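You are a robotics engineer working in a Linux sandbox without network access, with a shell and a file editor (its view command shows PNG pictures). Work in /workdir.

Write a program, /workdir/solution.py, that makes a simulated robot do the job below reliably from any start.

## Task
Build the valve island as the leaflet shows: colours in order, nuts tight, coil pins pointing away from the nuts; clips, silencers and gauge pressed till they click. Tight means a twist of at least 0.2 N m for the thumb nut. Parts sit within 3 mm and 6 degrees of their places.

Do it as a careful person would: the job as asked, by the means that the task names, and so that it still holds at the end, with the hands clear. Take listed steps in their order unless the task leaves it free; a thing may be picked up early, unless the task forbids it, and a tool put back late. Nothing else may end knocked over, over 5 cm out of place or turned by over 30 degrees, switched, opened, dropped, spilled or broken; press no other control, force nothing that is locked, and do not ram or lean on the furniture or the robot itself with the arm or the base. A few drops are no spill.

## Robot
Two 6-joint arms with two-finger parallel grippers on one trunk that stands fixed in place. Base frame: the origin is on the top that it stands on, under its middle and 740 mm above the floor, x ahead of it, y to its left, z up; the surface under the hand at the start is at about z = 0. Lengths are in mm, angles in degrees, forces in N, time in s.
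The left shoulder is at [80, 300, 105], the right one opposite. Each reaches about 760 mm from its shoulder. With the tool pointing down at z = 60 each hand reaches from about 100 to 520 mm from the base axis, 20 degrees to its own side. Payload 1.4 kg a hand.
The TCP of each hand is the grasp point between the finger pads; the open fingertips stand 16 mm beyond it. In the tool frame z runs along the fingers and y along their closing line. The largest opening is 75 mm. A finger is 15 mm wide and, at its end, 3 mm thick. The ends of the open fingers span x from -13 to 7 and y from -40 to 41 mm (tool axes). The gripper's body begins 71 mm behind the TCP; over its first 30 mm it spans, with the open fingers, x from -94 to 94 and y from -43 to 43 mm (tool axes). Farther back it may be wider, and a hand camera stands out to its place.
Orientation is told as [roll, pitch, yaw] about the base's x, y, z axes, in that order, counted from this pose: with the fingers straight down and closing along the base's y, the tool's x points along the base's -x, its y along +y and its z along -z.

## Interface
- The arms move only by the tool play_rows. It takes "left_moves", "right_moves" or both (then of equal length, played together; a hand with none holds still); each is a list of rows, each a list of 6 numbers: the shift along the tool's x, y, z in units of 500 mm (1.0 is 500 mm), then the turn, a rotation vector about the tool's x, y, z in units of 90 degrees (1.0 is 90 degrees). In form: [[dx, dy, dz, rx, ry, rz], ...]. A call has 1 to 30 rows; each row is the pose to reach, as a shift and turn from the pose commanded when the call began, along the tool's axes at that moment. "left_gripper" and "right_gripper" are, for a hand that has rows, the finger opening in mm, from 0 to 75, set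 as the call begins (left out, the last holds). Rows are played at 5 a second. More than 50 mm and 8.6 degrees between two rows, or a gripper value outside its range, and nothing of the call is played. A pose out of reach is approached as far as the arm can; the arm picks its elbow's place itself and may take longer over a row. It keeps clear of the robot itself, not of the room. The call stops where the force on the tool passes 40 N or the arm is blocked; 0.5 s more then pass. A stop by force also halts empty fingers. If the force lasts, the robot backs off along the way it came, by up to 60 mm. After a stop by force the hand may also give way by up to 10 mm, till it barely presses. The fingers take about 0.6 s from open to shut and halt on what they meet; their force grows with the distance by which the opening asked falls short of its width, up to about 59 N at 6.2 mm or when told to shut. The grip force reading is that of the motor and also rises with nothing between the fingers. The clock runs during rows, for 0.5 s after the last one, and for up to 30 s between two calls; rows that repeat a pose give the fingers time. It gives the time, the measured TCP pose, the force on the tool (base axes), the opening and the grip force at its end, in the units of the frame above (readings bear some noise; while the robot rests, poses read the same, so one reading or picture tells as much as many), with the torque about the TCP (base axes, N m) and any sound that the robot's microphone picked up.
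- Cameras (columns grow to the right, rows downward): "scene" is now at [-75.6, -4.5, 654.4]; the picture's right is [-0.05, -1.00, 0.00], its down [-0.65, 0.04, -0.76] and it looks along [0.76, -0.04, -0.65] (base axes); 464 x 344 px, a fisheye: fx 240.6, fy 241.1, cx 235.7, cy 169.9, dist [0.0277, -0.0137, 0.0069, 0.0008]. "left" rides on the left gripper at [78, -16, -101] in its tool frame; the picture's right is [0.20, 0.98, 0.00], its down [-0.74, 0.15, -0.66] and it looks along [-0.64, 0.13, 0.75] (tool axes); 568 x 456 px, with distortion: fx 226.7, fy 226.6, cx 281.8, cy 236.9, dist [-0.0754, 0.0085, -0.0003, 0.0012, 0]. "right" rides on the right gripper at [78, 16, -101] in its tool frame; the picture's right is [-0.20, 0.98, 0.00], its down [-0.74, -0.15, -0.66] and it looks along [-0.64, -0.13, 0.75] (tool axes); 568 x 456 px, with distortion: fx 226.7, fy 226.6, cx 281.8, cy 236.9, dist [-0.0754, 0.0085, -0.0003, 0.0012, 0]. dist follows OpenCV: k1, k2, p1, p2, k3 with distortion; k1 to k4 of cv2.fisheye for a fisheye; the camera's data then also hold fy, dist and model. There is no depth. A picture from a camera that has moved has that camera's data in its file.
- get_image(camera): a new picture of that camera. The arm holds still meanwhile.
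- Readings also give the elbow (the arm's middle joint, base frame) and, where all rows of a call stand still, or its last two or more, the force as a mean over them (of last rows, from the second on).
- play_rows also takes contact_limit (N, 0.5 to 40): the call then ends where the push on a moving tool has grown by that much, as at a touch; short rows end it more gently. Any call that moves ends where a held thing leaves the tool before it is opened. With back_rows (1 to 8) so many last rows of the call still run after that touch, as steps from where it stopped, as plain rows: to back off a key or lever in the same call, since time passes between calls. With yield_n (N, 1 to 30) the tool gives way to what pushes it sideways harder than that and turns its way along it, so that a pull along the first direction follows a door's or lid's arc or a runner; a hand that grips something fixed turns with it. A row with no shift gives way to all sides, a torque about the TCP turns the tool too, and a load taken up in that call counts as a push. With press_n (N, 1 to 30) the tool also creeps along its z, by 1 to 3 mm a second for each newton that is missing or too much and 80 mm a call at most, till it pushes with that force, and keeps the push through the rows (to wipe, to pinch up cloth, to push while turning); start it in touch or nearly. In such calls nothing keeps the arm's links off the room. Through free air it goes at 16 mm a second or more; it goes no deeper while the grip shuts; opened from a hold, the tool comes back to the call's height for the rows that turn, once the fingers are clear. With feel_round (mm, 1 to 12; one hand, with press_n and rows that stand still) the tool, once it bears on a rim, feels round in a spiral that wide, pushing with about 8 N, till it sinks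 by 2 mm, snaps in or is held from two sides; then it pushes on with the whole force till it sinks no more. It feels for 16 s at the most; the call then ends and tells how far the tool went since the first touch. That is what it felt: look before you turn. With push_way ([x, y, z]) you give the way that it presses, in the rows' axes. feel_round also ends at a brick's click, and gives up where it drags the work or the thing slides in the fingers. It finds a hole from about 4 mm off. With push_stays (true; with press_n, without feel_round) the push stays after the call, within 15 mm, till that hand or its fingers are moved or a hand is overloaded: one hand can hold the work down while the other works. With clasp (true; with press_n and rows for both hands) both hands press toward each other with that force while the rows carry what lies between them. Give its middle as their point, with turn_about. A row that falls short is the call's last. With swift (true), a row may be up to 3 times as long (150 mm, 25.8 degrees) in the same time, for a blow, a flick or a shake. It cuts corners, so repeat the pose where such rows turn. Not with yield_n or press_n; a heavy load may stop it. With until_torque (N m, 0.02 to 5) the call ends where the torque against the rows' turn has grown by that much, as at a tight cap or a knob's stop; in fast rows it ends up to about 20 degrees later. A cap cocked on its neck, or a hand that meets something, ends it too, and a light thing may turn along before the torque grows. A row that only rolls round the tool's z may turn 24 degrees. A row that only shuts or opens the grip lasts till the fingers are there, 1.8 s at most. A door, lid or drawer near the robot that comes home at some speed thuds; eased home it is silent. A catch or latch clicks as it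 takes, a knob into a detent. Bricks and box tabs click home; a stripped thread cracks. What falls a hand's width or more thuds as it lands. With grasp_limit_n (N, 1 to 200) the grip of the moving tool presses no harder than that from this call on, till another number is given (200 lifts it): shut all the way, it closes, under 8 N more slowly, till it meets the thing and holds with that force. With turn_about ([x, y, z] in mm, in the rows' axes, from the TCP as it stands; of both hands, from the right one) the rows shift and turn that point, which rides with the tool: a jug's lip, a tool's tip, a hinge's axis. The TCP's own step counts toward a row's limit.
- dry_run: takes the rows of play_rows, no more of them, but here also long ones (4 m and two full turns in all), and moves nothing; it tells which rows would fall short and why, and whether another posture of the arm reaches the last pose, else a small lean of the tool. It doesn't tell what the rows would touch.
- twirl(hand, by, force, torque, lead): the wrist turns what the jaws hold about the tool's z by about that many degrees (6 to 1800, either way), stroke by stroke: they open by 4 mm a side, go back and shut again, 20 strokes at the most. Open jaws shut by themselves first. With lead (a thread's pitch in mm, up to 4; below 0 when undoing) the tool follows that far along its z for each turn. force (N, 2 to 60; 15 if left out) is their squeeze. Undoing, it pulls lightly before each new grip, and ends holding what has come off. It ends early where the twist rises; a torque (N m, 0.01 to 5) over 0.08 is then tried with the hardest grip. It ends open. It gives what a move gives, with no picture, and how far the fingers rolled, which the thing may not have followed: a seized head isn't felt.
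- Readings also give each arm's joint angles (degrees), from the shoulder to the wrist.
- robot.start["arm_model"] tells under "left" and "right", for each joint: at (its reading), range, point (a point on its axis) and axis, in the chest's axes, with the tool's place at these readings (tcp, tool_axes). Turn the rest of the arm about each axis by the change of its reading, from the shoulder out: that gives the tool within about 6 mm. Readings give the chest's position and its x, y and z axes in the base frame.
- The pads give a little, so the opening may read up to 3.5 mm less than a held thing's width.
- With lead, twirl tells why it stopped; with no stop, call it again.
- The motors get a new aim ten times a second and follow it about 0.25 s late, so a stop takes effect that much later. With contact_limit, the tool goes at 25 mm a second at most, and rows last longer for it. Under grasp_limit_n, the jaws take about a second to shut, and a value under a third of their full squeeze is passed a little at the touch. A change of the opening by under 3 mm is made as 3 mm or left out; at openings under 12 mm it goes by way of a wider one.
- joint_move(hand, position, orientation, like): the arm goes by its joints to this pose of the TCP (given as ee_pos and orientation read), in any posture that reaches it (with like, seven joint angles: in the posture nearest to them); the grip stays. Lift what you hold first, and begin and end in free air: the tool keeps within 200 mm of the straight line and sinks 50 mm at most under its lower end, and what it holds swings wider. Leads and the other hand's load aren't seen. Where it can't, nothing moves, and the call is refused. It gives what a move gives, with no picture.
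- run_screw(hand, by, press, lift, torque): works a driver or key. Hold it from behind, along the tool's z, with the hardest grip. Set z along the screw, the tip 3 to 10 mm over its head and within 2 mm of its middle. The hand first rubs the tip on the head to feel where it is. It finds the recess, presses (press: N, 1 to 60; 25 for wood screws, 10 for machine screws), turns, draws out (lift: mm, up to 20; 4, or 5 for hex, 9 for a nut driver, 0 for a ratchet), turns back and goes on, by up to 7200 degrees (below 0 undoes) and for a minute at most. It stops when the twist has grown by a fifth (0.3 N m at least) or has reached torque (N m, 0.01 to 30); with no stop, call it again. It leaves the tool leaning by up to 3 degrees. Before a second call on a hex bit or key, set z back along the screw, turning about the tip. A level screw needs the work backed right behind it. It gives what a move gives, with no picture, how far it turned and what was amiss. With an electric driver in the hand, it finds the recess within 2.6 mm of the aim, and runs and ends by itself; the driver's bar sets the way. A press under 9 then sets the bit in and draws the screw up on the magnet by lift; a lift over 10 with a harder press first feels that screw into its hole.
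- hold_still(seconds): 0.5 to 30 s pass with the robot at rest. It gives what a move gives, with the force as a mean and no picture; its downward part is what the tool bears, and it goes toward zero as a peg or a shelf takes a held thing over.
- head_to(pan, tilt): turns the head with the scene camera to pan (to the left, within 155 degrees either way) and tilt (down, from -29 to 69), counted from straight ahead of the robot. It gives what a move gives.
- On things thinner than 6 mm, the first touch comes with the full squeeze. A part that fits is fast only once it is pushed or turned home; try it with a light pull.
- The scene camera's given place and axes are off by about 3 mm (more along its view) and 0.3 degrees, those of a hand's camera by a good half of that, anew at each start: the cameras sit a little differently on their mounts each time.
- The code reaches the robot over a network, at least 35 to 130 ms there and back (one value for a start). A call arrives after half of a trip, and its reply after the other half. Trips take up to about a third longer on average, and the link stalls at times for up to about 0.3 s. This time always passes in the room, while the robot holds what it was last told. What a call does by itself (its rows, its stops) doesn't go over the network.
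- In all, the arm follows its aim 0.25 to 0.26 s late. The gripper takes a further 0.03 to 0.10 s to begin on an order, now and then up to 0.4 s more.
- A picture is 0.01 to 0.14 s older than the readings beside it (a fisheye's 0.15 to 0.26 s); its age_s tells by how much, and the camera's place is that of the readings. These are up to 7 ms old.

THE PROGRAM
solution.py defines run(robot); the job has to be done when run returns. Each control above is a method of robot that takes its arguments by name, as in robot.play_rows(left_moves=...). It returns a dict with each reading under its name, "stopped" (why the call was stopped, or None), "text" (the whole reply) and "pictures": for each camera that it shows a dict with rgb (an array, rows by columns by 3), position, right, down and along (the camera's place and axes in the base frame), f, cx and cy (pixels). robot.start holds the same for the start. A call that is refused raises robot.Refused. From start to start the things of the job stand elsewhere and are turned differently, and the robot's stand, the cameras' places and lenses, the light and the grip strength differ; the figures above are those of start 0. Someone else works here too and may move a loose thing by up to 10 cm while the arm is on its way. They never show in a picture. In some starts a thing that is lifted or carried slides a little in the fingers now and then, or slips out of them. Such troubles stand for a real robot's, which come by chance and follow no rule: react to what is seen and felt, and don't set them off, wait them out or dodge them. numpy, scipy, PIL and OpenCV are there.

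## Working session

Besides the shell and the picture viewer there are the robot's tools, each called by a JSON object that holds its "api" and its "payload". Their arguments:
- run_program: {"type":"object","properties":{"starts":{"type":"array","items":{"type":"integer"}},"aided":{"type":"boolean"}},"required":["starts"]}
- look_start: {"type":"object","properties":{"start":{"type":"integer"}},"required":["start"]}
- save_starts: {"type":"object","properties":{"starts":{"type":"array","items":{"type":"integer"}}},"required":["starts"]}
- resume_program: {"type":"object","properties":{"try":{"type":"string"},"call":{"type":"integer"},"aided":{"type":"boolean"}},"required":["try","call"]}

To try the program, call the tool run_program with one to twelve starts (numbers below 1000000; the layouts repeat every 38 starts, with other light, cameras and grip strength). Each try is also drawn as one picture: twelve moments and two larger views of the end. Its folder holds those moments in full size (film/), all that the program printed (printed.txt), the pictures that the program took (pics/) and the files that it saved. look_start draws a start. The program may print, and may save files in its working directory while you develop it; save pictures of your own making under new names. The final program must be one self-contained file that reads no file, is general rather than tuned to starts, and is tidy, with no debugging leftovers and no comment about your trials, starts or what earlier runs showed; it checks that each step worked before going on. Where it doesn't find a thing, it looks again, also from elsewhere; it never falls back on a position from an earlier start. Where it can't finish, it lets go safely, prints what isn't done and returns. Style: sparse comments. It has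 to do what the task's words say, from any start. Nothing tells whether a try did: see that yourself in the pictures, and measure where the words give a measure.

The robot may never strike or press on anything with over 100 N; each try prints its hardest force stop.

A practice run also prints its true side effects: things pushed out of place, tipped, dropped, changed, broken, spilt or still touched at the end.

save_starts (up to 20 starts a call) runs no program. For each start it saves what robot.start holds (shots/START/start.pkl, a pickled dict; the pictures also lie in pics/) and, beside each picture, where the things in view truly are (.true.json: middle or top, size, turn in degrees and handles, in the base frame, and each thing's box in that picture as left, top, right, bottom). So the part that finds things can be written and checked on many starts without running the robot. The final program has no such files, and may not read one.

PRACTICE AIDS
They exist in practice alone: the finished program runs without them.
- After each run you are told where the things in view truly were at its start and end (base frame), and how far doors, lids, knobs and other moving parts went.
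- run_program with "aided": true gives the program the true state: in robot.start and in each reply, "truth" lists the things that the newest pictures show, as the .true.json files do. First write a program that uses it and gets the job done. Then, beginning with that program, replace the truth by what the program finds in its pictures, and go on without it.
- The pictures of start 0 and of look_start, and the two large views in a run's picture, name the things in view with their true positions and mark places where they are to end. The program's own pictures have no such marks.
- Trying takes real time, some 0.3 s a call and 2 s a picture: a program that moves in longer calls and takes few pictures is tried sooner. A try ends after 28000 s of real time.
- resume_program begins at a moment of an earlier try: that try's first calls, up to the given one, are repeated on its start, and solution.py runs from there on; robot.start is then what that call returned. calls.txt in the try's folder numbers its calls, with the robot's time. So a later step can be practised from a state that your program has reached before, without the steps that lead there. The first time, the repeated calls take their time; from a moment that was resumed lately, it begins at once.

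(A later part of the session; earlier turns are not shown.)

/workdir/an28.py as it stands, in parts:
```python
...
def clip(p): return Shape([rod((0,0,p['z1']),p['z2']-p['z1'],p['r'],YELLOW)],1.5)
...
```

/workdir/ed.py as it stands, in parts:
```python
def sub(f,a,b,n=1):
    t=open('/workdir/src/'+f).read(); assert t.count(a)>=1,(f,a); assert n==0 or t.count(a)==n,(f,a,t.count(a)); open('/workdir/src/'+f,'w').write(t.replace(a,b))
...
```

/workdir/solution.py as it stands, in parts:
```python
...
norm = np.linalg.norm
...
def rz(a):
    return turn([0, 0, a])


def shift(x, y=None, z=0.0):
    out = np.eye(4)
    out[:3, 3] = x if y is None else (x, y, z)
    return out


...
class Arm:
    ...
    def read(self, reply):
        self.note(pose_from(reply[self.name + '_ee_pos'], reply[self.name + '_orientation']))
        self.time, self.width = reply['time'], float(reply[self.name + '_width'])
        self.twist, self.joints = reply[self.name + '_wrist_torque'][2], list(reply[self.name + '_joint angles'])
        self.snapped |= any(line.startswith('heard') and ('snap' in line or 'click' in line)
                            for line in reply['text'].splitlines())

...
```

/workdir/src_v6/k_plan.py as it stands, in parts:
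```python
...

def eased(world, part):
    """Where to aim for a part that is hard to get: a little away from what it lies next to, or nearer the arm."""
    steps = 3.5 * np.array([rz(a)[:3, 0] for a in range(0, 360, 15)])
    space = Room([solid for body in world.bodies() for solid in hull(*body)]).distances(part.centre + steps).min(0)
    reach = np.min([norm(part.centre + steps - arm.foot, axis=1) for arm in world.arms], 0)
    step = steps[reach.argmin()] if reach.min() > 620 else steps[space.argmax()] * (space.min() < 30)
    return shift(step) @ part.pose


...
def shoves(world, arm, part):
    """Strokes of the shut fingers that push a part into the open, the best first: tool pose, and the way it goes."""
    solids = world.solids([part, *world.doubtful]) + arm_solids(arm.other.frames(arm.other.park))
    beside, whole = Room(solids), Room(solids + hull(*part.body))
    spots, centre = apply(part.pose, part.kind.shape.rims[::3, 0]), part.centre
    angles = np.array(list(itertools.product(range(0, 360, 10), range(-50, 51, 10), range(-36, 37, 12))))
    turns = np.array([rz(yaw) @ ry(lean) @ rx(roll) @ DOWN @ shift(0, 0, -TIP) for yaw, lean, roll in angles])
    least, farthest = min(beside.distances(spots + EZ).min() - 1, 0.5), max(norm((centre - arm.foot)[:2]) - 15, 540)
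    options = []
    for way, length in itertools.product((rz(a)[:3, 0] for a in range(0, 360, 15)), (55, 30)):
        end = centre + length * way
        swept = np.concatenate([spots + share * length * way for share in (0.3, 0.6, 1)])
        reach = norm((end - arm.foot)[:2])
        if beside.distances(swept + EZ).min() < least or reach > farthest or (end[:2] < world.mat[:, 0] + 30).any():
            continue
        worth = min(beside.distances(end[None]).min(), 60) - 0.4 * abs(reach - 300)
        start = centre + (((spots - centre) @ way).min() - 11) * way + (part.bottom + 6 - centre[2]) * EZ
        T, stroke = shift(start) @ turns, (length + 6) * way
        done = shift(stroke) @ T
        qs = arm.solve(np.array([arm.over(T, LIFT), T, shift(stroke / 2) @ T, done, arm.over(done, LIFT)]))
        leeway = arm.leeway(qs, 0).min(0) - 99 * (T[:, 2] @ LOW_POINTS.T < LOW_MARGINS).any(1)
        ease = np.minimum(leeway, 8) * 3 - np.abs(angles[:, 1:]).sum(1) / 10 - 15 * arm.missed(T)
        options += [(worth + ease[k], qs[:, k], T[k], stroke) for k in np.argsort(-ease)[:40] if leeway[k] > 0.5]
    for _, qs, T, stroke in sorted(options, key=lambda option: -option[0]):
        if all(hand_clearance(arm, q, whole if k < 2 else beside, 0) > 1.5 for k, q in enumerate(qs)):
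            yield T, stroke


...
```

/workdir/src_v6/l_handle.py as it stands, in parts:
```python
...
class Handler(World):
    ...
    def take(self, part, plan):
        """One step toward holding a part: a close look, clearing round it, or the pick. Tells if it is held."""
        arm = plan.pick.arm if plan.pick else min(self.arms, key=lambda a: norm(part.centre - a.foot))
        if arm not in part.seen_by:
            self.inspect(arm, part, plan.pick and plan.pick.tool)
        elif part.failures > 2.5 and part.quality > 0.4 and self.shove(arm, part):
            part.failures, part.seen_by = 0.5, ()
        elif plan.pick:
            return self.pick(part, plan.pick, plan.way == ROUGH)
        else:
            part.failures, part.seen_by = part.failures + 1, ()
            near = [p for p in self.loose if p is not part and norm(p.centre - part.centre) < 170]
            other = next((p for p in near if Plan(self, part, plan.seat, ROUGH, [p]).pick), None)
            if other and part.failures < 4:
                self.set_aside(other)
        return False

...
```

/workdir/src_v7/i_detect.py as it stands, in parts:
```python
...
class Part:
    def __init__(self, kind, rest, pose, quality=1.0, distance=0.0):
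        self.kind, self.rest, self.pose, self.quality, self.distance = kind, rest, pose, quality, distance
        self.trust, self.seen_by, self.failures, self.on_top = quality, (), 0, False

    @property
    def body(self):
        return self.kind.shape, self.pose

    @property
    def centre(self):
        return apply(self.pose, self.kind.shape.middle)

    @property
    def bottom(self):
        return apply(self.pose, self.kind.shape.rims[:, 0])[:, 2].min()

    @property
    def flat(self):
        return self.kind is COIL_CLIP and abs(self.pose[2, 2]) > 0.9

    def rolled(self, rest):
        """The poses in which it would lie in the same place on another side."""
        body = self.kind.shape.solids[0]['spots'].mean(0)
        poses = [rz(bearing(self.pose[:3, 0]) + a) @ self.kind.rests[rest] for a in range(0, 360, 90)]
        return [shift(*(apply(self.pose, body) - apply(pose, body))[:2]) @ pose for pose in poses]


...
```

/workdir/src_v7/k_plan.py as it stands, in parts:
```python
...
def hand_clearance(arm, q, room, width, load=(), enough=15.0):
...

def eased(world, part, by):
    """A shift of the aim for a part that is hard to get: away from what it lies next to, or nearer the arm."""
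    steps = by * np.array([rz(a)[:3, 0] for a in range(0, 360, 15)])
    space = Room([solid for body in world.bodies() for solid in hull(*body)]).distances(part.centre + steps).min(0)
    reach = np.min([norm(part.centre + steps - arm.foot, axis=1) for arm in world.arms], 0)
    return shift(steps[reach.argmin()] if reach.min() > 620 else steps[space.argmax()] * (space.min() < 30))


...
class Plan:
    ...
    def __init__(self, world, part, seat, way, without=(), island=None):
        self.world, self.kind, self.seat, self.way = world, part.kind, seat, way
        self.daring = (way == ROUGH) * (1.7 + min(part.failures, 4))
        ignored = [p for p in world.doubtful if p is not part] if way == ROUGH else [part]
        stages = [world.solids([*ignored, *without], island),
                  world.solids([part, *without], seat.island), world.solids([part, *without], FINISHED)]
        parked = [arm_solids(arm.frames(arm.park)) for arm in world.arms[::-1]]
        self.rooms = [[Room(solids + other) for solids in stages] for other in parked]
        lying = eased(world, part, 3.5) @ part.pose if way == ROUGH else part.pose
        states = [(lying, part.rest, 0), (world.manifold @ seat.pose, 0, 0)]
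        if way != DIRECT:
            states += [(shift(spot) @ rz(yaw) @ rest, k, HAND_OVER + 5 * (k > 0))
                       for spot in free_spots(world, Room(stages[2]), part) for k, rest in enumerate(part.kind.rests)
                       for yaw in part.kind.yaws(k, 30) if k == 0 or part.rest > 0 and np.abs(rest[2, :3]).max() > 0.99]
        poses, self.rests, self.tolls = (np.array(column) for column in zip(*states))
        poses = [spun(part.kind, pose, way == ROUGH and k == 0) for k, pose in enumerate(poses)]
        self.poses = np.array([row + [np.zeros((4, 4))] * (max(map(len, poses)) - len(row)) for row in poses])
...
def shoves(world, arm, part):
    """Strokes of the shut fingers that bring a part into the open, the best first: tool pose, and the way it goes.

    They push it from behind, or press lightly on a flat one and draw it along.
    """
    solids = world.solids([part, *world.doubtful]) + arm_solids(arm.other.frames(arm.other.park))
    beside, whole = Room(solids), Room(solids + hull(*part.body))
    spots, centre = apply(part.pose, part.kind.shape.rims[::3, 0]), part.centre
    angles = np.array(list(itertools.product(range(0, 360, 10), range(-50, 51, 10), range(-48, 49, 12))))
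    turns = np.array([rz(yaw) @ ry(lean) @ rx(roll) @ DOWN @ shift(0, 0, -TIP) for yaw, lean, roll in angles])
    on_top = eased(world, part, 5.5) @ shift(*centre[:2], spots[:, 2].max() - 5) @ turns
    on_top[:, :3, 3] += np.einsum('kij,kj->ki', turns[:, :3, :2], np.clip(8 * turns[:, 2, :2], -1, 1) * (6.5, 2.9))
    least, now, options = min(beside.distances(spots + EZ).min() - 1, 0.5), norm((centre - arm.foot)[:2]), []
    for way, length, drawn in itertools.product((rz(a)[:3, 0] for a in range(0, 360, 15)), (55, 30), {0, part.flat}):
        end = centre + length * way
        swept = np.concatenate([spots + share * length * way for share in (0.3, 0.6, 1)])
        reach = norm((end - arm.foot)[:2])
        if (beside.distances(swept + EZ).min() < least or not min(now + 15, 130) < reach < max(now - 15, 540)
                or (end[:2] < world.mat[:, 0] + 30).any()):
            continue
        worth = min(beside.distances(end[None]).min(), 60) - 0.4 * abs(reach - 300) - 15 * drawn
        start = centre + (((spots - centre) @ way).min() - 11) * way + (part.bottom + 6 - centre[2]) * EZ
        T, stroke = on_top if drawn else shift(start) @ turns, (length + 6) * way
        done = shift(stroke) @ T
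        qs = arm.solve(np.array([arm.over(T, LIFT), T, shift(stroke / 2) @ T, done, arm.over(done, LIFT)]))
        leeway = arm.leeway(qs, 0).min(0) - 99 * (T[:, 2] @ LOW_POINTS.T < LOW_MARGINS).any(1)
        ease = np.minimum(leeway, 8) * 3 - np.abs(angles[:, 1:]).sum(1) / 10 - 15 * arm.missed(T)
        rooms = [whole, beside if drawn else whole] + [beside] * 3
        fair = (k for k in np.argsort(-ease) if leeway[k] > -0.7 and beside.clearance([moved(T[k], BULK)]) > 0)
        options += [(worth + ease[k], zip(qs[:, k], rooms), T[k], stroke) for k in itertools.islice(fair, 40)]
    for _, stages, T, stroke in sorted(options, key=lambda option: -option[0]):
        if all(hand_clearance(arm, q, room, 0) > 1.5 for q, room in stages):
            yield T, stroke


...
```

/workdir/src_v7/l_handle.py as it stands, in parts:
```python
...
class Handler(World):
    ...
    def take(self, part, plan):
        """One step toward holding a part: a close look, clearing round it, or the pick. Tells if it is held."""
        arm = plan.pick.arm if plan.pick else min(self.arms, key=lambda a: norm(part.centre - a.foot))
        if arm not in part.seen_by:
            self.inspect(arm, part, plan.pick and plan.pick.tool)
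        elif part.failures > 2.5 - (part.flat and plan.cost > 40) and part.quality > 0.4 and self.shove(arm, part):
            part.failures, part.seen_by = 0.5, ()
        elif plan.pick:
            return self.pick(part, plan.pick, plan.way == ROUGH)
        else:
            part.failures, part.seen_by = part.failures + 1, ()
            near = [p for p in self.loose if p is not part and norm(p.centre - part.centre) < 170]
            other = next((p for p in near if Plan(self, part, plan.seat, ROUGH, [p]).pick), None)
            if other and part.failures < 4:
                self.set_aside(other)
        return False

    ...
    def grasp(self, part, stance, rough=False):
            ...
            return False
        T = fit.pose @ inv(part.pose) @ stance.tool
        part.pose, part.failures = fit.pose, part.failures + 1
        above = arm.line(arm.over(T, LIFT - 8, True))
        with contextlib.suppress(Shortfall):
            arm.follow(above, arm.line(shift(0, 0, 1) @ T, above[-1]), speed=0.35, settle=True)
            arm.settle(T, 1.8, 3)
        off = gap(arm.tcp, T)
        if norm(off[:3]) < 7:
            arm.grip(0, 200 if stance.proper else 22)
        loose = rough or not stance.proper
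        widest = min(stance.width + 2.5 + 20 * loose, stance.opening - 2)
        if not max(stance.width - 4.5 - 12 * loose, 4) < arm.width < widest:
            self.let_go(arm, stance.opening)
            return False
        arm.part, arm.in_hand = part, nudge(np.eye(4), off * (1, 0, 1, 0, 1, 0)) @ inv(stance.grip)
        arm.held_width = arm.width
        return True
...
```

```bash
cd /workdir && sed -n 64,74p src/i_detect.py && python - <<'E'
from ed import *
import re
s=open('src/i_detect.py').read()
s2=re.sub(r"    @property\n    def flat\(self\):\n(?:        .*\n)+\n","",s); assert s2!=s; open('src/i_detect.py','w').write(s2)
sub('l_handle.py',"part.failures > 2.5 - (part.flat and plan.cost > 40) and","part.failures > 2.5 and")
sub('l_handle.py',"        if norm(off[:3]) < 7:\n","        if norm(off[:3]) < 7 + 3 * rough:\n")
sub('l_handle.py',"other = next((p for p in near if Plan","other = next((p for p in [None, *near] if Plan")
sub('k_plan.py','''    """Strokes of the shut fingers that bring a part into the open, the best first: tool pose, and the way it goes.

    They push it from behind, or press lightly on a flat one and draw it along.
    """
''','''    """Strokes of the shut fingers that push a part into the open, the best first: tool pose, and the way it goes."""
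''')
sub('k_plan.py','''    on_top = eased(world, part, 5.5) @ shift(*centre[:2], spots[:, 2].max() - 5) @ turns
    on_top[:, :3, 3] += np.einsum('kij,kj->ki', turns[:, :3, :2], np.clip(8 * turns[:, 2, :2], -1, 1) * (6.5, 2.9))
''','')
sub('k_plan.py',"for way, length, drawn in itertools.product((rz(a)[:3, 0] for a in range(0, 360, 15)), (55, 30), {0, part.flat}):","for way, length in itertools.product((rz(a)[:3, 0] for a in range(0, 360, 15)), (55, 30)):")
sub('k_plan.py'," - 15 * drawn\n","\n")
sub('k_plan.py',"T, stroke = on_top if drawn else shift(start) @ turns","T, stroke = shift(start) @ turns")
sub('k_plan.py',"        rooms = [whole, beside if drawn else whole] + [beside] * 3\n","")
sub('k_plan.py',"zip(qs[:, k], rooms), T[k]","qs[:, k], T[k]")
sub('k_plan.py',"""    for _, stages, T, stroke in sorted(options, key=lambda option: -option[0]):
        if all(hand_clearance(arm, q, room, 0) > 1.5 for q, room in stages):""","""    for _, qs, T, stroke in sorted(options, key=lambda option: -option[0]):
        if all(hand_clearance(arm, q, whole if k < 2 else beside, 0) > 1.5 for k, q in enumerate(qs)):""")
sub('k_plan.py',"def eased(world, part, by):","def eased(world, part):")
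sub('k_plan.py',"steps = by * np.array","steps = 3.5 * np.array")
sub('k_plan.py',"eased(world, part, 3.5)","eased(world, part)")
E
python build.py && python lint.py | grep -v "unused local"; grep -n "\.flat\b\|drawn\|on_top" solution.py; (python an73.py 201 210 2>&1 | cut -c1-160) & (python an73.py 202 126 114 2>&1 | cut -c1-160) & (timeout 60 python an79.py 022_start126 42 | tail -2) ; wait; tail -15 solution.py; cp -r src src_v8; cp solution.py solution_v8.py
```

```text
    @property
    def bottom(self):
        return apply(self.pose, self.kind.shape.rims[:, 0])[:, 2].min()

    @property
    def flat(self):
        return self.kind is COIL_CLIP and abs(self.pose[2, 2]) > 0.9

    def rolled(self, rest):
        """The poses in which it would lie in the same place on another side."""
        body = self.kind.shape.solids[0]['spots'].mean(0)
2482 lines
unused globals []
never read []
never set ['Refused', 'default_rng', 'get_image', 'head_to', 'hold_still', 'joint_move', 'normal', 'play_rows', 'start', 'suppress']
long lines []
1113:        self.trust, self.seen_by, self.failures, self.on_top = quality, (), 0, False
1225:                        part.on_top = True
1448:        on_top = self.dropped is not None and near is not None and self.by_island(near) and self.sight_island(view)
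1457:        fallen = on_top and finder.fallen(self.dropped, near, [part.body for part in found if part.quality > 0.7])
1951:            parts = [part for part in parts if part.on_top and part.failures < 3] or parts
201 [ 626.5  -635.7     8.99] [0.72 0.69 0.  ]
  plan 0 1 27.1 right -45 47.0 69.0 [-28.  66.  36.  34. -13. -13.] [12.31 30.24] [15.0, 15.0] 3 1.1s
  shove [(array([-59.,  16.,   0.]), -20)] 1.6s
  look [array([ 399., -475.,  156.]), array([ 467., -407.,  156.])] 0.1s
210 [ 483.3  -135.      8.99] [-0.09  1.    0.  ]
  plan 0 3 24.1 right -10 47.0 75 [ 22.  50.  57.  64.  -3. -16.] [21.97 13.45] [np.float64(1.8), 15.0] 3 3.0s
  shove [(array([ 0., 36.,  0.]), 0)] 4.4s
  look [array([ 442., -294.,  190.]), array([ 426., -290.,  190.])] 0.0s
202 [   4.5 -357.     6.7] [0. 0. 1.]
  plan 1 3 35.4 right 29 20 54 [-143.    9.  137.   67.   -1.  -25.] [1.35 1.58] [np.float64(7.7), 15.0] 3 1.2s
  shove [] 1.2s
  look [array([ 131., -376.,  216.]), array([ 148., -403.,  200.])] 0.0s
126 [   6.3 -353.     6.7] [0. 0. 1.]
  plan 1 3 41.5 right 34 20 54 [-145.   13.  135.   69.    1.  -24.] [ 1.54 -0.51] [np.float64(6.4), 15.0] 3 1.8s
  shove [] 1.5s
  look [array([ 132., -375.,  216.]), array([ 149., -402.,  200.])] 0.1s
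114 [ 604.   -507.      8.99] [0.21 0.98 0.  ]
  plan 0 3 35.2 right -30 47.0 54.0 [-23.  55.  50.  47.  11.  20.] [25.92 16.18] [np.float64(2.3), np.float64(2.3)] 3 2.2s
  shove [(array([-59., -16.,   0.]), -30)] 1.0s
  look [array([ 423., -418.,  196.]), array([ 409., -412.,  178.])] 0.0s
            except self.setbacks:
                continue


def run(robot):
    builder, left = Builder(robot), list(SEATS)
    try:
        builder.prepare()
        while left:
            builder.mount(left[0])
            left.pop(0)
            builder.island = left[0].island if left else FINISHED
    except (Unfinished, *builder.setbacks) as reason:
        print(f'Stopped: {reason}. Not done: {", ".join(seat.name for seat in left)}.')
    builder.withdraw()
```

{"api": "run_program", "payload": {"starts": [300,301,302,303,304,305,306,307,308,309,310,311]}}

```text
start 300: the program ran to its end; ended at 1834 s after 753 calls; force stops 0; side effects: none; picture: runs/023_start300/film.png
truly, at the start (base frame, mm): blue pilot valve middle [249.0, 111.0, 35.0], turned -78.0 degrees; black valve coil middle [332.0, -249.0, 15.0], turned 26.0 degrees; silver pilot valve middle [389.0, 303.0, 35.0], turned 45.0 degrees; green valve coil middle [453.0, -173.0, 15.0], turned -6.0 degrees; red pilot valve middle [199.0, -124.0, 35.0], turned 81.0 degrees; silver pilot valve middle [554.0, 277.0, 35.0], turned 164.0 degrees; black valve coil middle [473.0, -85.0, 15.0], turned -67.0 degrees; thumb nut middle [439.0, 35.0, 9.0], turned 43.0 degrees; coil clip middle [165.0, -34.0, 7.0], turned -134.0 degrees; thumb nut middle [271.0, 380.0, 9.0], turned 5.0 degrees; coil clip middle [113.0, -244.0, 7.0], turned 104.0 degrees; thumb nut middle [149.0, 160.0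, 9.0], turned -31.0 degrees; coil clip middle [226.0, -271.0, 7.0], turned -160.0 degrees; thumb nut middle [176.0, 244.0, 9.0], turned -118.0 degrees; coil clip middle [242.0, -223.0, 7.0], turned -147.0 degrees; plug-in silencer middle [245.0, -405.0, 9.0], turned 116.0 degrees
truly, at the end (base frame, mm): blue pilot valve middle [348.0, 75.0, 67.0], turned 0.0 degrees; black valve coil middle [377.0, 75.0, 77.0], turned 0.0 degrees; silver pilot valve middle [348.0, 21.0, 67.0], turned 0.0 degrees; green valve coil middle [377.0, 20.0, 77.0], turned 0.0 degrees; red pilot valve middle [348.0, -33.0, 67.0], turned 0.0 degrees; green valve coil middle [377.0, -33.0, 77.0], turned 0.0 degrees; silver pilot valve middle [348.0, -87.0, 67.0], turned 0.0 degrees; black valve coil middle [377.0, -87.0, 77.0], turned 0.0 degrees; thumb nut middle [324.0, -87.0, 71.0], turned 84.0 degrees; coil clip middle [370.0, 75.0, 99.0], turned -62.0 degrees; thumb nut middle [324.0, 75.0, 71.0], turned -60.0 degrees; coil clip middle [370.0, -87.0, 99.0], turned 6.0 degrees; thumb nut middle [324.0, 21.0, 71.0], turned -35.0 degrees; coil clip middle [370.0, -33.0, 99.0], turned -123.0 degrees; thumb nut middle [324.0, -33.0, 71.0], turned 41.0 degrees; coil clip middle [370.0, 21.0, 99.0], turned -80.0 degrees

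start 301: the program ran to its end; ended at 1958 s after 860 calls; force stops 0; side effects: none; picture: runs/023_start301/film.png
truly, at the start (base frame, mm): blue pilot valve middle [458.0, 10.0, 35.0], turned 153.0 degrees; black valve coil middle [369.0, -286.0, 15.0], turned -44.0 degrees; silver pilot valve middle [393.0, 252.0, 35.0], turned 174.0 degrees; green valve coil middle [121.0, -141.0, 15.0], turned -97.0 degrees; red pilot valve middle [254.0, 181.0, 35.0], turned 161.0 degrees; green valve coil middle [269.0, -340.0, 15.0], turned 125.0 degrees; silver pilot valve middle [157.0, 33.0, 35.0], turned 136.0 degrees; black valve coil middle [241.0, -502.0, 15.0], turned -133.0 degrees; thumb nut middle [426.0, 160.0, 9.0], turned -82.0 degrees; coil clip middle [197.0, -173.0, 7.0], turned 146.0 degrees; thumb nut middle [575.0, 231.0, 9.0], turned -104.0 degrees; thumb nut middle [265.0, 242.0, 9.0], turned -2.0 degrees; coil clip middle [353.0, -359.0, 7.0], turned -38.0 degrees; plug-in silencer middle [485.0, -128.0, 9.0], turned 74.0 degrees; plug-in silencer middle [395.0, -413.0, 9.0], turned 61.0 degrees; pressure gauge middle [467.0, -496.0, 22.0], turned 61.0 degrees
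truly, at the end (base frame, mm): blue pilot valve middle [348.0, 75.0, 67.0], turned 0.0 degrees; black valve coil middle [377.0, 75.0, 77.0], turned 0.0 degrees; silver pilot valve middle [348.0, -87.0, 67.0], turned 0.0 degrees; green valve coil middle [376.0, -33.0, 77.0], turned 0.0 degrees; red pilot valve middle [348.0, -33.0, 67.0], turned 0.0 degrees; green valve coil middle [377.0, 21.0, 77.0], turned 0.0 degrees; silver pilot valve middle [348.0, 21.0, 67.0], turned 0.0 degrees; black valve coil middle [377.0, -87.0, 77.0], turned 0.0 degrees; thumb nut middle [324.0, -33.0, 71.0], turned 14.0 degrees; coil clip middle [370.0, 75.0, 99.0], turned -148.0 degrees; thumb nut middle [324.0, -87.0, 71.0], turned 93.0 degrees; coil clip middle [370.0, -33.0, 99.0], turned -79.0 degrees; thumb nut middle [324.0, 21.0, 71.0], turned -174.0 degrees; coil clip middle [370.0, -87.0, 99.0], turned 34.0 degrees; thumb nut middle [324.0, 75.0, 71.0], turned -41.0 degrees; coil clip middle [370.0, 21.0, 99.0], turned 26.0 degrees

start 302: the program ran to its end; ended at 1751 s after 766 calls; force stops 0; side effects: none; picture: runs/023_start302/film.png
truly, at the start (base frame, mm): blue pilot valve middle [436.0, 29.0, 35.0], turned -3.0 degrees; black valve coil middle [215.0, -435.0, 15.0], turned -45.0 degrees; silver pilot valve middle [168.0, -308.0, 35.0], turned 71.0 degrees; green valve coil middle [236.0, -274.0, 15.0], turned -116.0 degrees; red pilot valve middle [220.0, -171.0, 35.0], turned -44.0 degrees; green valve coil middle [124.0, -435.0, 15.0], turned 127.0 degrees; silver pilot valve middle [366.0, 198.0, 35.0], turned -26.0 degrees; black valve coil middle [395.0, -633.0, 15.0], turned 138.0 degrees; thumb nut middle [179.0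, 144.0, 9.0], turned 113.0 degrees; thumb nut middle [115.0, -189.0, 9.0], turned 95.0 degrees; coil clip middle [234.0, -533.0, 7.0], turned -79.0 degrees; thumb nut middle [399.0, -59.0, 9.0], turned 81.0 degrees; coil clip middle [192.0, -588.0, 7.0], turned -115.0 degrees; thumb nut middle [118.0, -32.0, 9.0], turned -132.0 degrees; coil clip middle [312.0, -664.0, 7.0], turned -166.0 degrees; plug-in silencer middle [249.0, -601.0, 9.0], turned -85.0 degrees
truly, at the end (base frame, mm): blue pilot valve middle [348.0, -125.0, 67.0], turned 0.0 degrees; black valve coil middle [377.0, -125.0, 77.0], turned 0.0 degrees; silver pilot valve middle [348.0, -287.0, 67.0], turned 0.0 degrees; green valve coil middle [377.0, -179.0, 77.0], turned 0.0 degrees; red pilot valve middle [348.0, -233.0, 67.0], turned 0.0 degrees; green valve coil middle [377.0, -233.0, 77.0], turned 0.0 degrees; silver pilot valve middle [348.0, -179.0, 67.0], turned 0.0 degrees; black valve coil middle [377.0, -287.0, 77.0], turned 0.0 degrees; thumb nut middle [324.0, -287.0, 71.0], turned 120.0 degrees; thumb nut middle [324.0, -233.0, 71.0], turned 60.0 degrees; coil clip middle [370.0, -125.0, 99.0], turned -24.0 degrees; thumb nut middle [324.0, -179.0, 71.0], turned -56.0 degrees; thumb nut middle [324.0, -125.0, 71.0], turned 129.0 degrees; plug-in silencer middle [376.0, -332.0, 58.0], turned -178.0 degrees; plug-in silencer middle [320.0, -332.0, 58.0], turned -176.0 degrees; pressure gauge middle [348.0, -367.0, 56.0], turned -112.0 degrees

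start 303: the program ran to its end; ended at 2378 s after 1004 calls; force stops 0; side effects: none; picture: runs/023_start303/film.png
truly, at the start (base frame, mm): blue pilot valve middle [233.0, 232.0, 35.0], turned 97.0 degrees; black valve coil middle [69.0, -444.0, 15.0], turned 99.0 degrees; silver pilot valve middle [456.0, 62.0, 35.0], turned -80.0 degrees; green valve coil middle [475.0, -263.0, 15.0], turned -147.0 degrees; red pilot valve middle [144.0, -130.0, 35.0], turned 132.0 degrees; green valve coil middle [242.0, -103.0, 15.0], turned -68.0 degrees; silver pilot valve middle [464.0, -54.0, 35.0], turned -54.0 degrees; black valve coil middle [463.0, -192.0, 15.0], turned 25.0 degrees; thumb nut middle [317.0, 219.0, 9.0], turned 17.0 degrees; coil clip middle [421.0, -310.0, 7.0], turned 7.0 degrees; thumb nut middle [469.0, 234.0, 9.0], turned -94.0 degrees; coil clip middle [163.0, -210.0, 7.0], turned 90.0 degrees; thumb nut middle [495.0, 168.0, 9.0], turned -155.0 degrees; coil clip middle [231.0, -272.0, 7.0], turned 77.0 degrees; thumb nut middle [175.0, 128.0, 9.0], turned -112.0 degrees; plug-in silencer middle [291.0, -522.0, 9.0], turned -26.0 degrees
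truly, at the end (base frame, mm): blue pilot valve middle [347.0, -25.0, 67.0], turned 0.0 degrees; black valve coil middle [377.0, -187.0, 77.0], turned -2.0 degrees; silver pilot valve middle [347.0, -79.0, 67.0], turned 0.0 degrees; green valve coil middle [376.0, -133.0, 77.0], turned 0.0 degrees; red pilot valve middle [347.0, -133.0, 67.0], turned 0.0 degrees; green valve coil middle [376.0, -79.0, 77.0], turned 0.0 degrees; silver pilot valve middle [348.0, -187.0, 67.0], turned 0.0 degrees; black valve coil middle [376.0, -25.0, 77.0], turned 0.0 degrees; thumb nut middle [323.0, -25.0, 71.0], turned -154.0 degrees; coil clip middle [369.0, -25.0, 99.0], turned 5.0 degrees; thumb nut middle [323.0, -133.0, 71.0], turned 111.0 degrees; coil clip middle [370.0, -187.0, 99.0], turned 93.0 degrees; thumb nut middle [324.0, -187.0, 71.0], turned 60.0 degrees; coil clip middle [369.0, -133.0, 99.0], turned 114.0 degrees; thumb nut middle [323.0, -79.0, 71.0], turned -119.0 degrees; coil clip middle [369.0, -79.0, 99.0], turned -148.0 degrees
Stopped: no silencer was found. Not done: silencer in port 2, gauge in port 3.

start 304: the program ran to its end; ended at 1963 s after 846 calls; force stops 0; side effects: none; picture: runs/023_start304/film.png
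truly, at the start (base frame, mm): blue pilot valve middle [151.0, -126.0, 35.0], turned -3.0 degrees; black valve coil middle [258.0, -623.0, 15.0], turned 164.0 degrees; silver pilot valve middle [447.0, -39.0, 35.0], turned -11.0 degrees; green valve coil middle [253.0, -469.0, 15.0], turned 168.0 degrees; red pilot valve middle [140.0, 8.0, 35.0], turned 110.0 degrees; green valve coil middle [176.0, -328.0, 15.0], turned -175.0 degrees; silver pilot valve middle [248.0, 130.0, 35.0], turned 33.0 degrees; black valve coil middle [215.0, -204.0, 15.0], turned -37.0 degrees; thumb nut middle [460.0, -173.0, 9.0], turned -77.0 degrees; thumb nut middle [371.0, 95.0, 9.0], turned 24.0 degrees; coil clip middle [91.0, -478.0, 7.0], turned -97.0 degrees; thumb nut middle [343.0, 157.0, 9.0], turned -2.0 degrees; coil clip middle [336.0, -479.0, 7.0], turned -22.0 degrees; thumb nut middle [458.0, 142.0, 9.0], turned 28.0 degrees; coil clip middle [259.0, -403.0, 7.0], turned 46.0 degrees; plug-in silencer middle [226.0, -266.0, 9.0], turned 170.0 degrees
truly, at the end (base frame, mm): blue pilot valve middle [348.0, -125.0, 67.0], turned 0.0 degrees; black valve coil middle [377.0, -287.0, 77.0], turned 0.0 degrees; silver pilot valve middle [348.0, -287.0, 67.0], turned 0.0 degrees; green valve coil middle [377.0, -180.0, 77.0], turned 0.0 degrees; red pilot valve middle [348.0, -233.0, 67.0], turned 0.0 degrees; green valve coil middle [377.0, -234.0, 77.0], turned 0.0 degrees; silver pilot valve middle [348.0, -179.0, 67.0], turned 0.0 degrees; black valve coil middle [377.0, -126.0, 77.0], turned 0.0 degrees; thumb nut middle [324.0, -125.0, 71.0], turned -27.0 degrees; thumb nut middle [324.0, -287.0, 71.0], turned -124.0 degrees; coil clip middle [370.0, -287.0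, 99.0], turned 20.0 degrees; thumb nut middle [324.0, -179.0, 71.0], turned -161.0 degrees; coil clip middle [370.0, -125.0, 99.0], turned 13.0 degrees; thumb nut middle [324.0, -233.0, 71.0], turned -126.0 degrees; coil clip middle [370.0, -179.0, 99.0], turned 101.0 degrees; plug-in silencer middle [376.0, -332.0, 58.0], turned 179.0 degrees

start 305: the program ran to its end; ended at 1785 s after 758 calls; force stops 0; side effects: none; picture: runs/023_start305/film.png
truly, at the start (base frame, mm): blue pilot valve middle [100.0, 64.0, 35.0], turned -80.0 degrees; black valve coil middle [373.0, -135.0, 15.0], turned -168.0 degrees; silver pilot valve middle [403.0, 295.0, 35.0], turned -96.0 degrees; green valve coil middle [227.0, 55.0, 15.0], turned -48.0 degrees; silver pilot valve middle [86.0, 169.0, 35.0], turned -177.0 degrees; black valve coil middle [391.0, -196.0, 15.0], turned -50.0 degrees; thumb nut middle [407.0, 461.0, 9.0], turned 16.0 degrees; coil clip middle [295.0, -311.0, 7.0], turned -23.0 degrees; thumb nut middle [429.0, 372.0, 9.0], turned -159.0 degrees; coil clip middle [114.0, -136.0, 7.0], turned 63.0 degrees; thumb nut middle [211.0, 514.0, 9.0], turned -33.0 degrees; coil clip middle [485.0, -355.0, 7.0], turned 147.0 degrees; thumb nut middle [587.0, 288.0, 9.0], turned 128.0 degrees; coil clip middle [178.0, -123.0, 7.0], turned 37.0 degrees; plug-in silencer middle [423.0, -358.0, 9.0], turned 43.0 degrees; plug-in silencer middle [461.0, -61.0, 9.0], turned 80.0 degrees
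truly, at the end (base frame, mm): blue pilot valve middle [348.0, 175.0, 67.0], turned 0.0 degrees; black valve coil middle [376.0, 13.0, 77.0], turned 0.0 degrees; silver pilot valve middle [348.0, 121.0, 67.0], turned 0.0 degrees; green valve coil middle [377.0, 67.0, 77.0], turned -1.0 degrees; red pilot valve middle [348.0, 67.0, 67.0], turned 0.0 degrees; green valve coil middle [377.0, 121.0, 77.0], turned 0.0 degrees; silver pilot valve middle [348.0, 13.0, 67.0], turned 0.0 degrees; black valve coil middle [377.0, 175.0, 77.0], turned 0.0 degrees; thumb nut middle [324.0, 67.0, 71.0], turned 53.0 degrees; coil clip middle [370.0, 13.0, 99.0], turned 49.0 degrees; thumb nut middle [324.0, 175.0, 71.0], turned 65.0 degrees; coil clip middle [370.0, 121.0, 99.0], turned -178.0 degrees; thumb nut middle [324.0, 121.0, 71.0], turned -118.0 degrees; coil clip middle [370.0, 67.0, 99.0], turned -156.0 degrees; thumb nut middle [324.0, 13.0, 71.0], turned -3.0 degrees; coil clip middle [370.0, 175.0, 99.0], turned 111.0 degrees

start 306: the program ran to its end; ended at 417 s after 126 calls; force stops 0; side effects: none; picture: runs/023_start306/film.png
truly, at the start (base frame, mm): blue pilot valve middle [141.0, 606.0, 35.0], turned -52.0 degrees; black valve coil middle [230.0, 98.0, 15.0], turned 82.0 degrees; silver pilot valve middle [178.0, 220.0, 35.0], turned 31.0 degrees; green valve coil middle [320.0, -41.0, 15.0], turned 155.0 degrees; red pilot valve middle [378.0, 428.0, 35.0], turned 65.0 degrees; green valve coil middle [239.0, -69.0, 15.0], turned -112.0 degrees; silver pilot valve middle [82.0, 425.0, 35.0], turned -7.0 degrees; black valve coil middle [340.0, -117.0, 15.0], turned 111.0 degrees; coil clip middle [151.0, -80.0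, 7.0], turned 46.0 degrees; thumb nut middle [310.0, 515.0, 9.0], turned -162.0 degrees; coil clip middle [133.0, -138.0, 7.0], turned 131.0 degrees; thumb nut middle [481.0, 246.0, 9.0], turned 85.0 degrees; coil clip middle [281.0, -128.0, 7.0], turned 53.0 degrees; thumb nut middle [562.0, 635.0, 9.0], turned 11.0 degrees; coil clip middle [433.0, 65.0, 7.0], turned 167.0 degrees; plug-in silencer middle [554.0, -143.0, 9.0], turned -15.0 degrees
truly, at the end (base frame, mm): black valve coil middle [230.0, 98.0, 15.0], turned 82.0 degrees; silver pilot valve middle [178.0, 220.0, 35.0], turned 31.0 degrees; green valve coil middle [320.0, -41.0, 15.0], turned 155.0 degrees; red pilot valve middle [378.0, 428.0, 35.0], turned 65.0 degrees; green valve coil middle [239.0, -69.0, 15.0], turned -112.0 degrees; silver pilot valve middle [82.0, 425.0, 35.0], turned -7.0 degrees; black valve coil middle [340.0, -117.0, 15.0], turned 111.0 degrees; thumb nut middle [242.0, 396.0, 9.0], turned 79.0 degrees; coil clip middle [151.0, -80.0, 7.0], turned 46.0 degrees; thumb nut middle [310.0, 515.0, 9.0], turned -162.0 degrees; coil clip middle [133.0, -138.0, 7.0], turned 131.0 degrees; thumb nut middle [481.0, 246.0, 9.0], turned 85.0 degrees; thumb nut middle [562.0, 635.0, 9.0], turned 11.0 degrees; plug-in silencer middle [554.0, -143.0, 9.0], turned -15.0 degrees; plug-in silencer middle [317.0, -247.0, 9.0], turned -1.0 degrees; pressure gauge middle [459.0, 179.0, 22.0], turned -67.0 degrees
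Stopped: no blue valve was found. Not done: blue valve on station 1, silver valve on station 2, red valve on station 3, silver valve on station 4, thumb nut on station 1, thumb nut on station 2, thumb nut on station 3, thumb nut on station 4, black coil on station 1, green coil on station 2, green coil on station 3, black coil on station 4, clip on station 1, clip on station 2, clip on station 3, clip on station 4, silencer in port 1, silencer in port 2, gauge in port 3.

start 307: the program ran to its end; ended at 2274 s after 940 calls; force stops 0; side effects: none; picture: runs/023_start307/film.png
truly, at the start (base frame, mm): blue pilot valve middle [632.0, 239.0, 35.0], turned 69.0 degrees; black valve coil middle [412.0, -425.0, 15.0], turned -110.0 degrees; silver pilot valve middle [136.0, 136.0, 35.0], turned 68.0 degrees; green valve coil middle [204.0, -276.0, 15.0], turned -49.0 degrees; red pilot valve middle [125.0, -11.0, 35.0], turned -15.0 degrees; green valve coil middle [467.0, 41.0, 15.0], turned -136.0 degrees; silver pilot valve middle [182.0, 352.0, 35.0], turned 104.0 degrees; black valve coil middle [476.0, -164.0, 15.0], turned 33.0 degrees; thumb nut middle [250.0, 175.0, 9.0], turned 170.0 degrees; thumb nut middle [438.0, 305.0, 9.0], turned -91.0 degrees; coil clip middle [378.0, -305.0, 7.0], turned 33.0 degrees; thumb nut middle [343.0, 263.0, 9.0], turned 2.0 degrees; thumb nut middle [267.0, 294.0, 9.0], turned 128.0 degrees; coil clip middle [489.0, -102.0, 7.0], turned -90.0 degrees; plug-in silencer middle [324.0, -373.0, 9.0], turned -77.0 degrees; plug-in silencer middle [406.0, -218.0, 9.0], turned 93.0 degrees
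truly, at the end (base frame, mm): blue pilot valve middle [348.0, 75.0, 67.0], turned 0.0 degrees; black valve coil middle [377.0, -87.0, 77.0], turned 0.0 degrees; silver pilot valve middle [348.0, 21.0, 67.0], turned 0.0 degrees; green valve coil middle [377.0, 20.0, 77.0], turned 0.0 degrees; red pilot valve middle [348.0, -33.0, 67.0], turned 0.0 degrees; green valve coil middle [377.0, -33.0, 77.0], turned 0.0 degrees; silver pilot valve middle [348.0, -87.0, 67.0], turned 0.0 degrees; black valve coil middle [377.0, 75.0, 77.0], turned 0.0 degrees; thumb nut middle [324.0, 75.0, 71.0], turned 169.0 degrees; coil clip middle [370.0, 21.0, 99.0], turned 76.0 degrees; thumb nut middle [324.0, -87.0, 71.0], turned 107.0 degrees; coil clip middle [370.0, 75.0, 99.0], turned 86.0 degrees; thumb nut middle [324.0, 21.0, 71.0], turned -12.0 degrees; coil clip middle [370.0, -87.0, 99.0], turned 98.0 degrees; thumb nut middle [324.0, -33.0, 71.0], turned -86.0 degrees; plug-in silencer middle [376.0, -132.0, 58.0], turned -164.0 degrees

start 308: the program ran to its end; ended at 1881 s after 792 calls; force stops 0; side effects: none; picture: runs/023_start308/film.png
truly, at the start (base frame, mm): blue pilot valve middle [461.0, 167.0, 35.0], turned -147.0 degrees; black valve coil middle [122.0, -171.0, 15.0], turned -141.0 degrees; silver pilot valve middle [277.0, 446.0, 35.0], turned -79.0 degrees; green valve coil middle [440.0, 51.0, 15.0], turned 19.0 degrees; red pilot valve middle [371.0, 450.0, 35.0], turned -76.0 degrees; green valve coil middle [135.0, 163.0, 15.0], turned 112.0 degrees; silver pilot valve middle [139.0, 540.0, 35.0], turned -29.0 degrees; black valve coil middle [234.0, -81.0, 15.0], turned -180.0 degrees; thumb nut middle [477.0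, 320.0, 9.0], turned 153.0 degrees; coil clip middle [171.0, -24.0, 7.0], turned 51.0 degrees; thumb nut middle [372.0, 663.0, 9.0], turned -72.0 degrees; coil clip middle [499.0, -264.0, 7.0], turned 8.0 degrees; thumb nut middle [384.0, 566.0, 9.0], turned -80.0 degrees; coil clip middle [262.0, 49.0, 7.0], turned 60.0 degrees; thumb nut middle [430.0, 431.0, 9.0], turned -90.0 degrees; coil clip middle [234.0, -144.0, 7.0], turned 105.0 degrees
truly, at the end (base frame, mm): blue pilot valve middle [348.0, 275.0, 67.0], turned 0.0 degrees; black valve coil middle [377.0, 275.0, 77.0], turned 0.0 degrees; silver pilot valve middle [348.0, 113.0, 67.0], turned 0.0 degrees; green valve coil middle [377.0, 220.0, 77.0], turned 0.0 degrees; red pilot valve middle [348.0, 167.0, 67.0], turned 0.0 degrees; green valve coil middle [377.0, 167.0, 77.0], turned 0.0 degrees; silver pilot valve middle [348.0, 221.0, 67.0], turned 0.0 degrees; black valve coil middle [376.0, 113.0, 77.0], turned 0.0 degrees; thumb nut middle [324.0, 221.0, 71.0], turned 31.0 degrees; coil clip middle [370.0, 275.0, 99.0], turned 131.0 degrees; thumb nut middle [324.0, 167.0, 71.0], turned 103.0 degrees; coil clip middle [370.0, 113.0, 99.0], turned 55.0 degrees; thumb nut middle [324.0, 113.0, 71.0], turned -35.0 degrees; coil clip middle [370.0, 221.0, 99.0], turned 138.0 degrees; thumb nut middle [324.0, 275.0, 71.0], turned -132.0 degrees; coil clip middle [370.0, 167.0, 99.0], turned -179.0 degrees

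start 309: the program ran to its end; ended at 1851 s after 806 calls; force stops 0; side effects: none; picture: runs/023_start309/film.png
truly, at the start (base frame, mm): blue pilot valve middle [432.0, 228.0, 35.0], turned -115.0 degrees; black valve coil middle [452.0, -36.0, 15.0], turned -80.0 degrees; silver pilot valve middle [158.0, 156.0, 35.0], turned -168.0 degrees; green valve coil middle [350.0, -310.0, 15.0], turned -25.0 degrees; red pilot valve middle [310.0, 433.0, 35.0], turned -128.0 degrees; green valve coil middle [74.0, -135.0, 15.0], turned 45.0 degrees; silver pilot valve middle [306.0, 201.0, 35.0], turned -34.0 degrees; black valve coil middle [330.0, -386.0, 15.0], turned -77.0 degrees; thumb nut middle [435.0, 373.0, 9.0], turned 37.0 degrees; coil clip middle [401.0, -245.0, 7.0], turned -137.0 degrees; thumb nut middle [471.0, 119.0, 9.0], turned 140.0 degrees; coil clip middle [426.0, -444.0, 7.0], turned 60.0 degrees; thumb nut middle [445.0, 67.0, 9.0], turned 134.0 degrees; coil clip middle [428.0, -109.0, 7.0], turned 40.0 degrees; thumb nut middle [253.0, 311.0, 9.0], turned -89.0 degrees; coil clip middle [606.0, -290.0, 7.0], turned 29.0 degrees
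truly, at the end (base frame, mm): blue pilot valve middle [348.0, 75.0, 67.0], turned 0.0 degrees; black valve coil middle [377.0, 75.0, 77.0], turned 0.0 degrees; silver pilot valve middle [348.0, -87.0, 67.0], turned 0.0 degrees; green valve coil middle [377.0, 21.0, 77.0], turned 0.0 degrees; red pilot valve middle [348.0, -33.0, 67.0], turned 0.0 degrees; green valve coil middle [377.0, -33.0, 77.0], turned 0.0 degrees; silver pilot valve middle [348.0, 21.0, 67.0], turned 0.0 degrees; black valve coil middle [377.0, -88.0, 77.0], turned 0.0 degrees; thumb nut middle [324.0, 75.0, 71.0], turned 1.0 degrees; coil clip middle [370.0, 75.0, 99.0], turned -96.0 degrees; thumb nut middle [324.0, 21.0, 71.0], turned 39.0 degrees; coil clip middle [370.0, 21.0, 99.0], turned 131.0 degrees; thumb nut middle [324.0, -33.0, 71.0], turned -127.0 degrees; thumb nut middle [324.0, -87.0, 71.0], turned 50.0 degrees; coil clip middle [370.0, -87.0, 99.0], turned -38.0 degrees; plug-in silencer middle [376.0, -132.0, 58.0], turned -166.0 degrees

start 310: the program ran to its end; ended at 2092 s after 893 calls; force stops 0; side effects: none; picture: runs/023_start310/film.png
truly, at the start (base frame, mm): blue pilot valve middle [460.0, -217.0, 35.0], turned -39.0 degrees; black valve coil middle [534.0, -657.0, 15.0], turned -120.0 degrees; silver pilot valve middle [306.0, 36.0, 35.0], turned 5.0 degrees; green valve coil middle [104.0, -524.0, 15.0], turned 113.0 degrees; red pilot valve middle [322.0, 100.0, 35.0], turned -15.0 degrees; green valve coil middle [139.0, -160.0, 15.0], turned 74.0 degrees; silver pilot valve middle [552.0, 264.0, 35.0], turned 33.0 degrees; black valve coil middle [290.0, -434.0, 15.0], turned 11.0 degrees; thumb nut middle [180.0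, 135.0, 9.0], turned -177.0 degrees; coil clip middle [397.0, -585.0, 7.0], turned 39.0 degrees; thumb nut middle [242.0, -73.0, 9.0], turned 136.0 degrees; coil clip middle [629.0, -528.0, 7.0], turned -17.0 degrees; thumb nut middle [164.0, -70.0, 9.0], turned -78.0 degrees; coil clip middle [400.0, -441.0, 7.0], turned -177.0 degrees; thumb nut middle [246.0, 215.0, 9.0], turned -3.0 degrees; coil clip middle [320.0, -530.0, 7.0], turned 129.0 degrees
truly, at the end (base frame, mm): blue pilot valve middle [348.0, -75.0, 67.0], turned 0.0 degrees; black valve coil middle [376.0, -237.0, 77.0], turned 0.0 degrees; silver pilot valve middle [348.0, -129.0, 67.0], turned 0.0 degrees; green valve coil middle [377.0, -129.0, 77.0], turned 0.0 degrees; red pilot valve middle [348.0, -183.0, 67.0], turned 0.0 degrees; green valve coil middle [377.0, -183.0, 77.0], turned 0.0 degrees; silver pilot valve middle [348.0, -237.0, 67.0], turned 0.0 degrees; black valve coil middle [377.0, -75.0, 77.0], turned 0.0 degrees; thumb nut middle [324.0, -183.0, 71.0], turned -171.0 degrees; thumb nut middle [324.0, -129.0, 71.0], turned 39.0 degrees; thumb nut middle [324.0, -75.0, 71.0], turned -163.0 degrees; coil clip middle [370.0, -129.0, 99.0], turned -157.0 degrees; thumb nut middle [324.0, -237.0, 71.0], turned 98.0 degrees; coil clip middle [370.0, -75.0, 99.0], turned 168.0 degrees; plug-in silencer middle [320.0, -282.0, 58.0], turned -151.0 degrees; plug-in silencer middle [376.0, -282.0, 58.0], turned -176.0 degrees

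start 311: the program ran to its end; ended at 2023 s after 807 calls; force stops 0; side effects: none; picture: runs/023_start311/film.png
truly, at the start (base frame, mm): blue pilot valve middle [340.0, 233.0, 35.0], turned 74.0 degrees; black valve coil middle [373.0, -426.0, 15.0], turned -34.0 degrees; silver pilot valve middle [463.0, 62.0, 35.0], turned 176.0 degrees; green valve coil middle [155.0, -319.0, 15.0], turned -107.0 degrees; red pilot valve middle [169.0, 105.0, 35.0], turned 135.0 degrees; green valve coil middle [459.0, -52.0, 15.0], turned 148.0 degrees; silver pilot valve middle [623.0, 309.0, 35.0], turned 27.0 degrees; black valve coil middle [212.0, -58.0, 15.0], turned -61.0 degrees; thumb nut middle [240.0, 306.0, 9.0], turned 21.0 degrees; coil clip middle [263.0, -81.0, 7.0], turned 80.0 degrees; thumb nut middle [326.0, 156.0, 9.0], turned -80.0 degrees; coil clip middle [309.0, -473.0, 7.0], turned -140.0 degrees; thumb nut middle [291.0, 424.0, 9.0], turned 104.0 degrees; thumb nut middle [433.0, 296.0, 9.0], turned 136.0 degrees; coil clip middle [391.0, -483.0, 7.0], turned 16.0 degrees; plug-in silencer middle [214.0, -123.0, 9.0], turned -155.0 degrees
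truly, at the end (base frame, mm): blue pilot valve middle [348.0, 75.0, 67.0], turned 0.0 degrees; black valve coil middle [377.0, -87.0, 77.0], turned 0.0 degrees; silver pilot valve middle [348.0, -87.0, 67.0], turned 0.0 degrees; green valve coil middle [376.0, -33.0, 77.0], turned 0.0 degrees; red pilot valve middle [348.0, -33.0, 67.0], turned 0.0 degrees; green valve coil middle [376.0, 21.0, 77.0], turned 0.0 degrees; silver pilot valve middle [347.0, 21.0, 67.0], turned 0.0 degrees; black valve coil middle [376.0, 75.0, 77.0], turned 0.0 degrees; thumb nut middle [324.0, -87.0, 71.0], turned 164.0 degrees; coil clip middle [370.0, 75.0, 99.0], turned 97.0 degrees; thumb nut middle [324.0, 21.0, 71.0], turned -100.0 degrees; coil clip middle [369.0, 21.0, 99.0], turned -55.0 degrees; thumb nut middle [324.0, 75.0, 71.0], turned 54.0 degrees; coil clip middle [370.0, -87.0, 99.0], turned 154.0 degrees; thumb nut middle [324.0, -33.0, 71.0], turned -45.0 degrees; coil clip middle [370.0, -33.0, 99.0], turned 50.0 degrees
```

```bash
cd /workdir; ls runs/023_start306/pics | head -70 | tr '\n' ' '; ls runs/023_start306/pics | wc -l; head -5 runs/023_start306/calls.txt | cut -c1-200; ls runs/023_start303/pics | tail -50 | tr '\n' ' '; cat runs/023_start306/pics/$(ls runs/023_start306/pics | grep json | head -1) | head -c 700; for n in 300 301 302 303 304 305 306 307 308 309 310 311; do stat -c '%n %y' runs/023_start$n/film.png; done
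```

```text
000_left.json 000_left.png 000_right.json 000_right.png 000_scene.json 000_scene.png 003_scene.json 003_scene.png 006_scene.json 006_scene.png 015_scene.json 015_scene.png 018_scene.json 018_scene.png 022_left.json 022_left.png 025_left.json 025_left.png 028_left.json 028_left.png 031_left.json 031_left.png 035_right.json 035_right.png 038_right.json 038_right.png 041_right.json 041_right.png 043_right.json 043_right.png 047_left.json 047_left.png 053_scene.json 053_scene.png 056_scene.json 056_scene.png 062_scene.json 062_scene.png 065_scene.json 065_scene.png 067_left.json 067_left.png 070_left.json 070_left.png 072_left.json 072_left.png 075_left.json 075_left.png 077_left.json 077_left.png 081_right.json 081_right.png 083_right.json 083_right.png 087_left.json 087_left.png 089_left.json 089_left.png 092_left.json 092_left.png 094_left.json 094_left.png 097_left.json 097_left.png 099_left.json 099_left.png 101_left.json 101_left.png 104_left.json 104_left.png 100
1 2.6 s head_to
2 3.7 s hold_still
3 3.7 s get_image
4 5.5 s head_to
5 6.5 s hold_still
933_right.json 933_right.png 935_right.json 935_right.png 938_left.json 938_left.png 941_right.json 941_right.png 943_right.json 943_right.png 945_right.json 945_right.png 948_left.json 948_left.png 950_left.json 950_left.png 953_right.json 953_right.png 955_right.json 955_right.png 958_left.json 958_left.png 960_left.json 960_left.png 962_left.json 962_left.png 965_right.json 965_right.png 967_right.json 967_right.png 969_right.json 969_right.png 971_right.json 971_right.png 974_left.json 974_left.png 980_scene.json 980_scene.png 983_scene.json 983_scene.png 988_scene.json 988_scene.png 991_scene.json 991_scene.png 994_right.json 994_right.png 996_right.json 996_right.png 998_right.json 998_right.png {"position":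 [320.9, 277.7, 230.8], "right": [-0.2072, 0.9782, -0.0168], "down": [0.7416, 0.1682, 0.6493], "along": [0.6379, 0.1221, -0.7603], "f": 226.7, "cx": 281.8, "cy": 236.9, "fy": 226.6, "dist": [-0.0754, 0.0085, -0.0003, 0.0012, 0], "model": "radial", "age_s": 0.087}runs/023_start300/film.png 1970-01-01 00:00:00.000000000 +0000
runs/023_start301/film.png 1970-01-01 00:00:00.000000000 +0000
runs/023_start302/film.png 1970-01-01 00:00:00.000000000 +0000
runs/023_start303/film.png 1970-01-01 00:00:00.000000000 +0000
runs/023_start304/film.png 1970-01-01 00:00:00.000000000 +0000
runs/023_start305/film.png 1970-01-01 00:00:00.000000000 +0000
runs/023_start306/film.png 1970-01-01 00:00:00.000000000 +0000
runs/023_start307/film.png 1970-01-01 00:00:00.000000000 +0000
runs/023_start308/film.png 1970-01-01 00:00:00.000000000 +0000
runs/023_start309/film.png 1970-01-01 00:00:00.000000000 +0000
runs/023_start310/film.png 1970-01-01 00:00:00.000000000 +0000
runs/023_start311/film.png 1970-01-01 00:00:00.000000000 +0000
```

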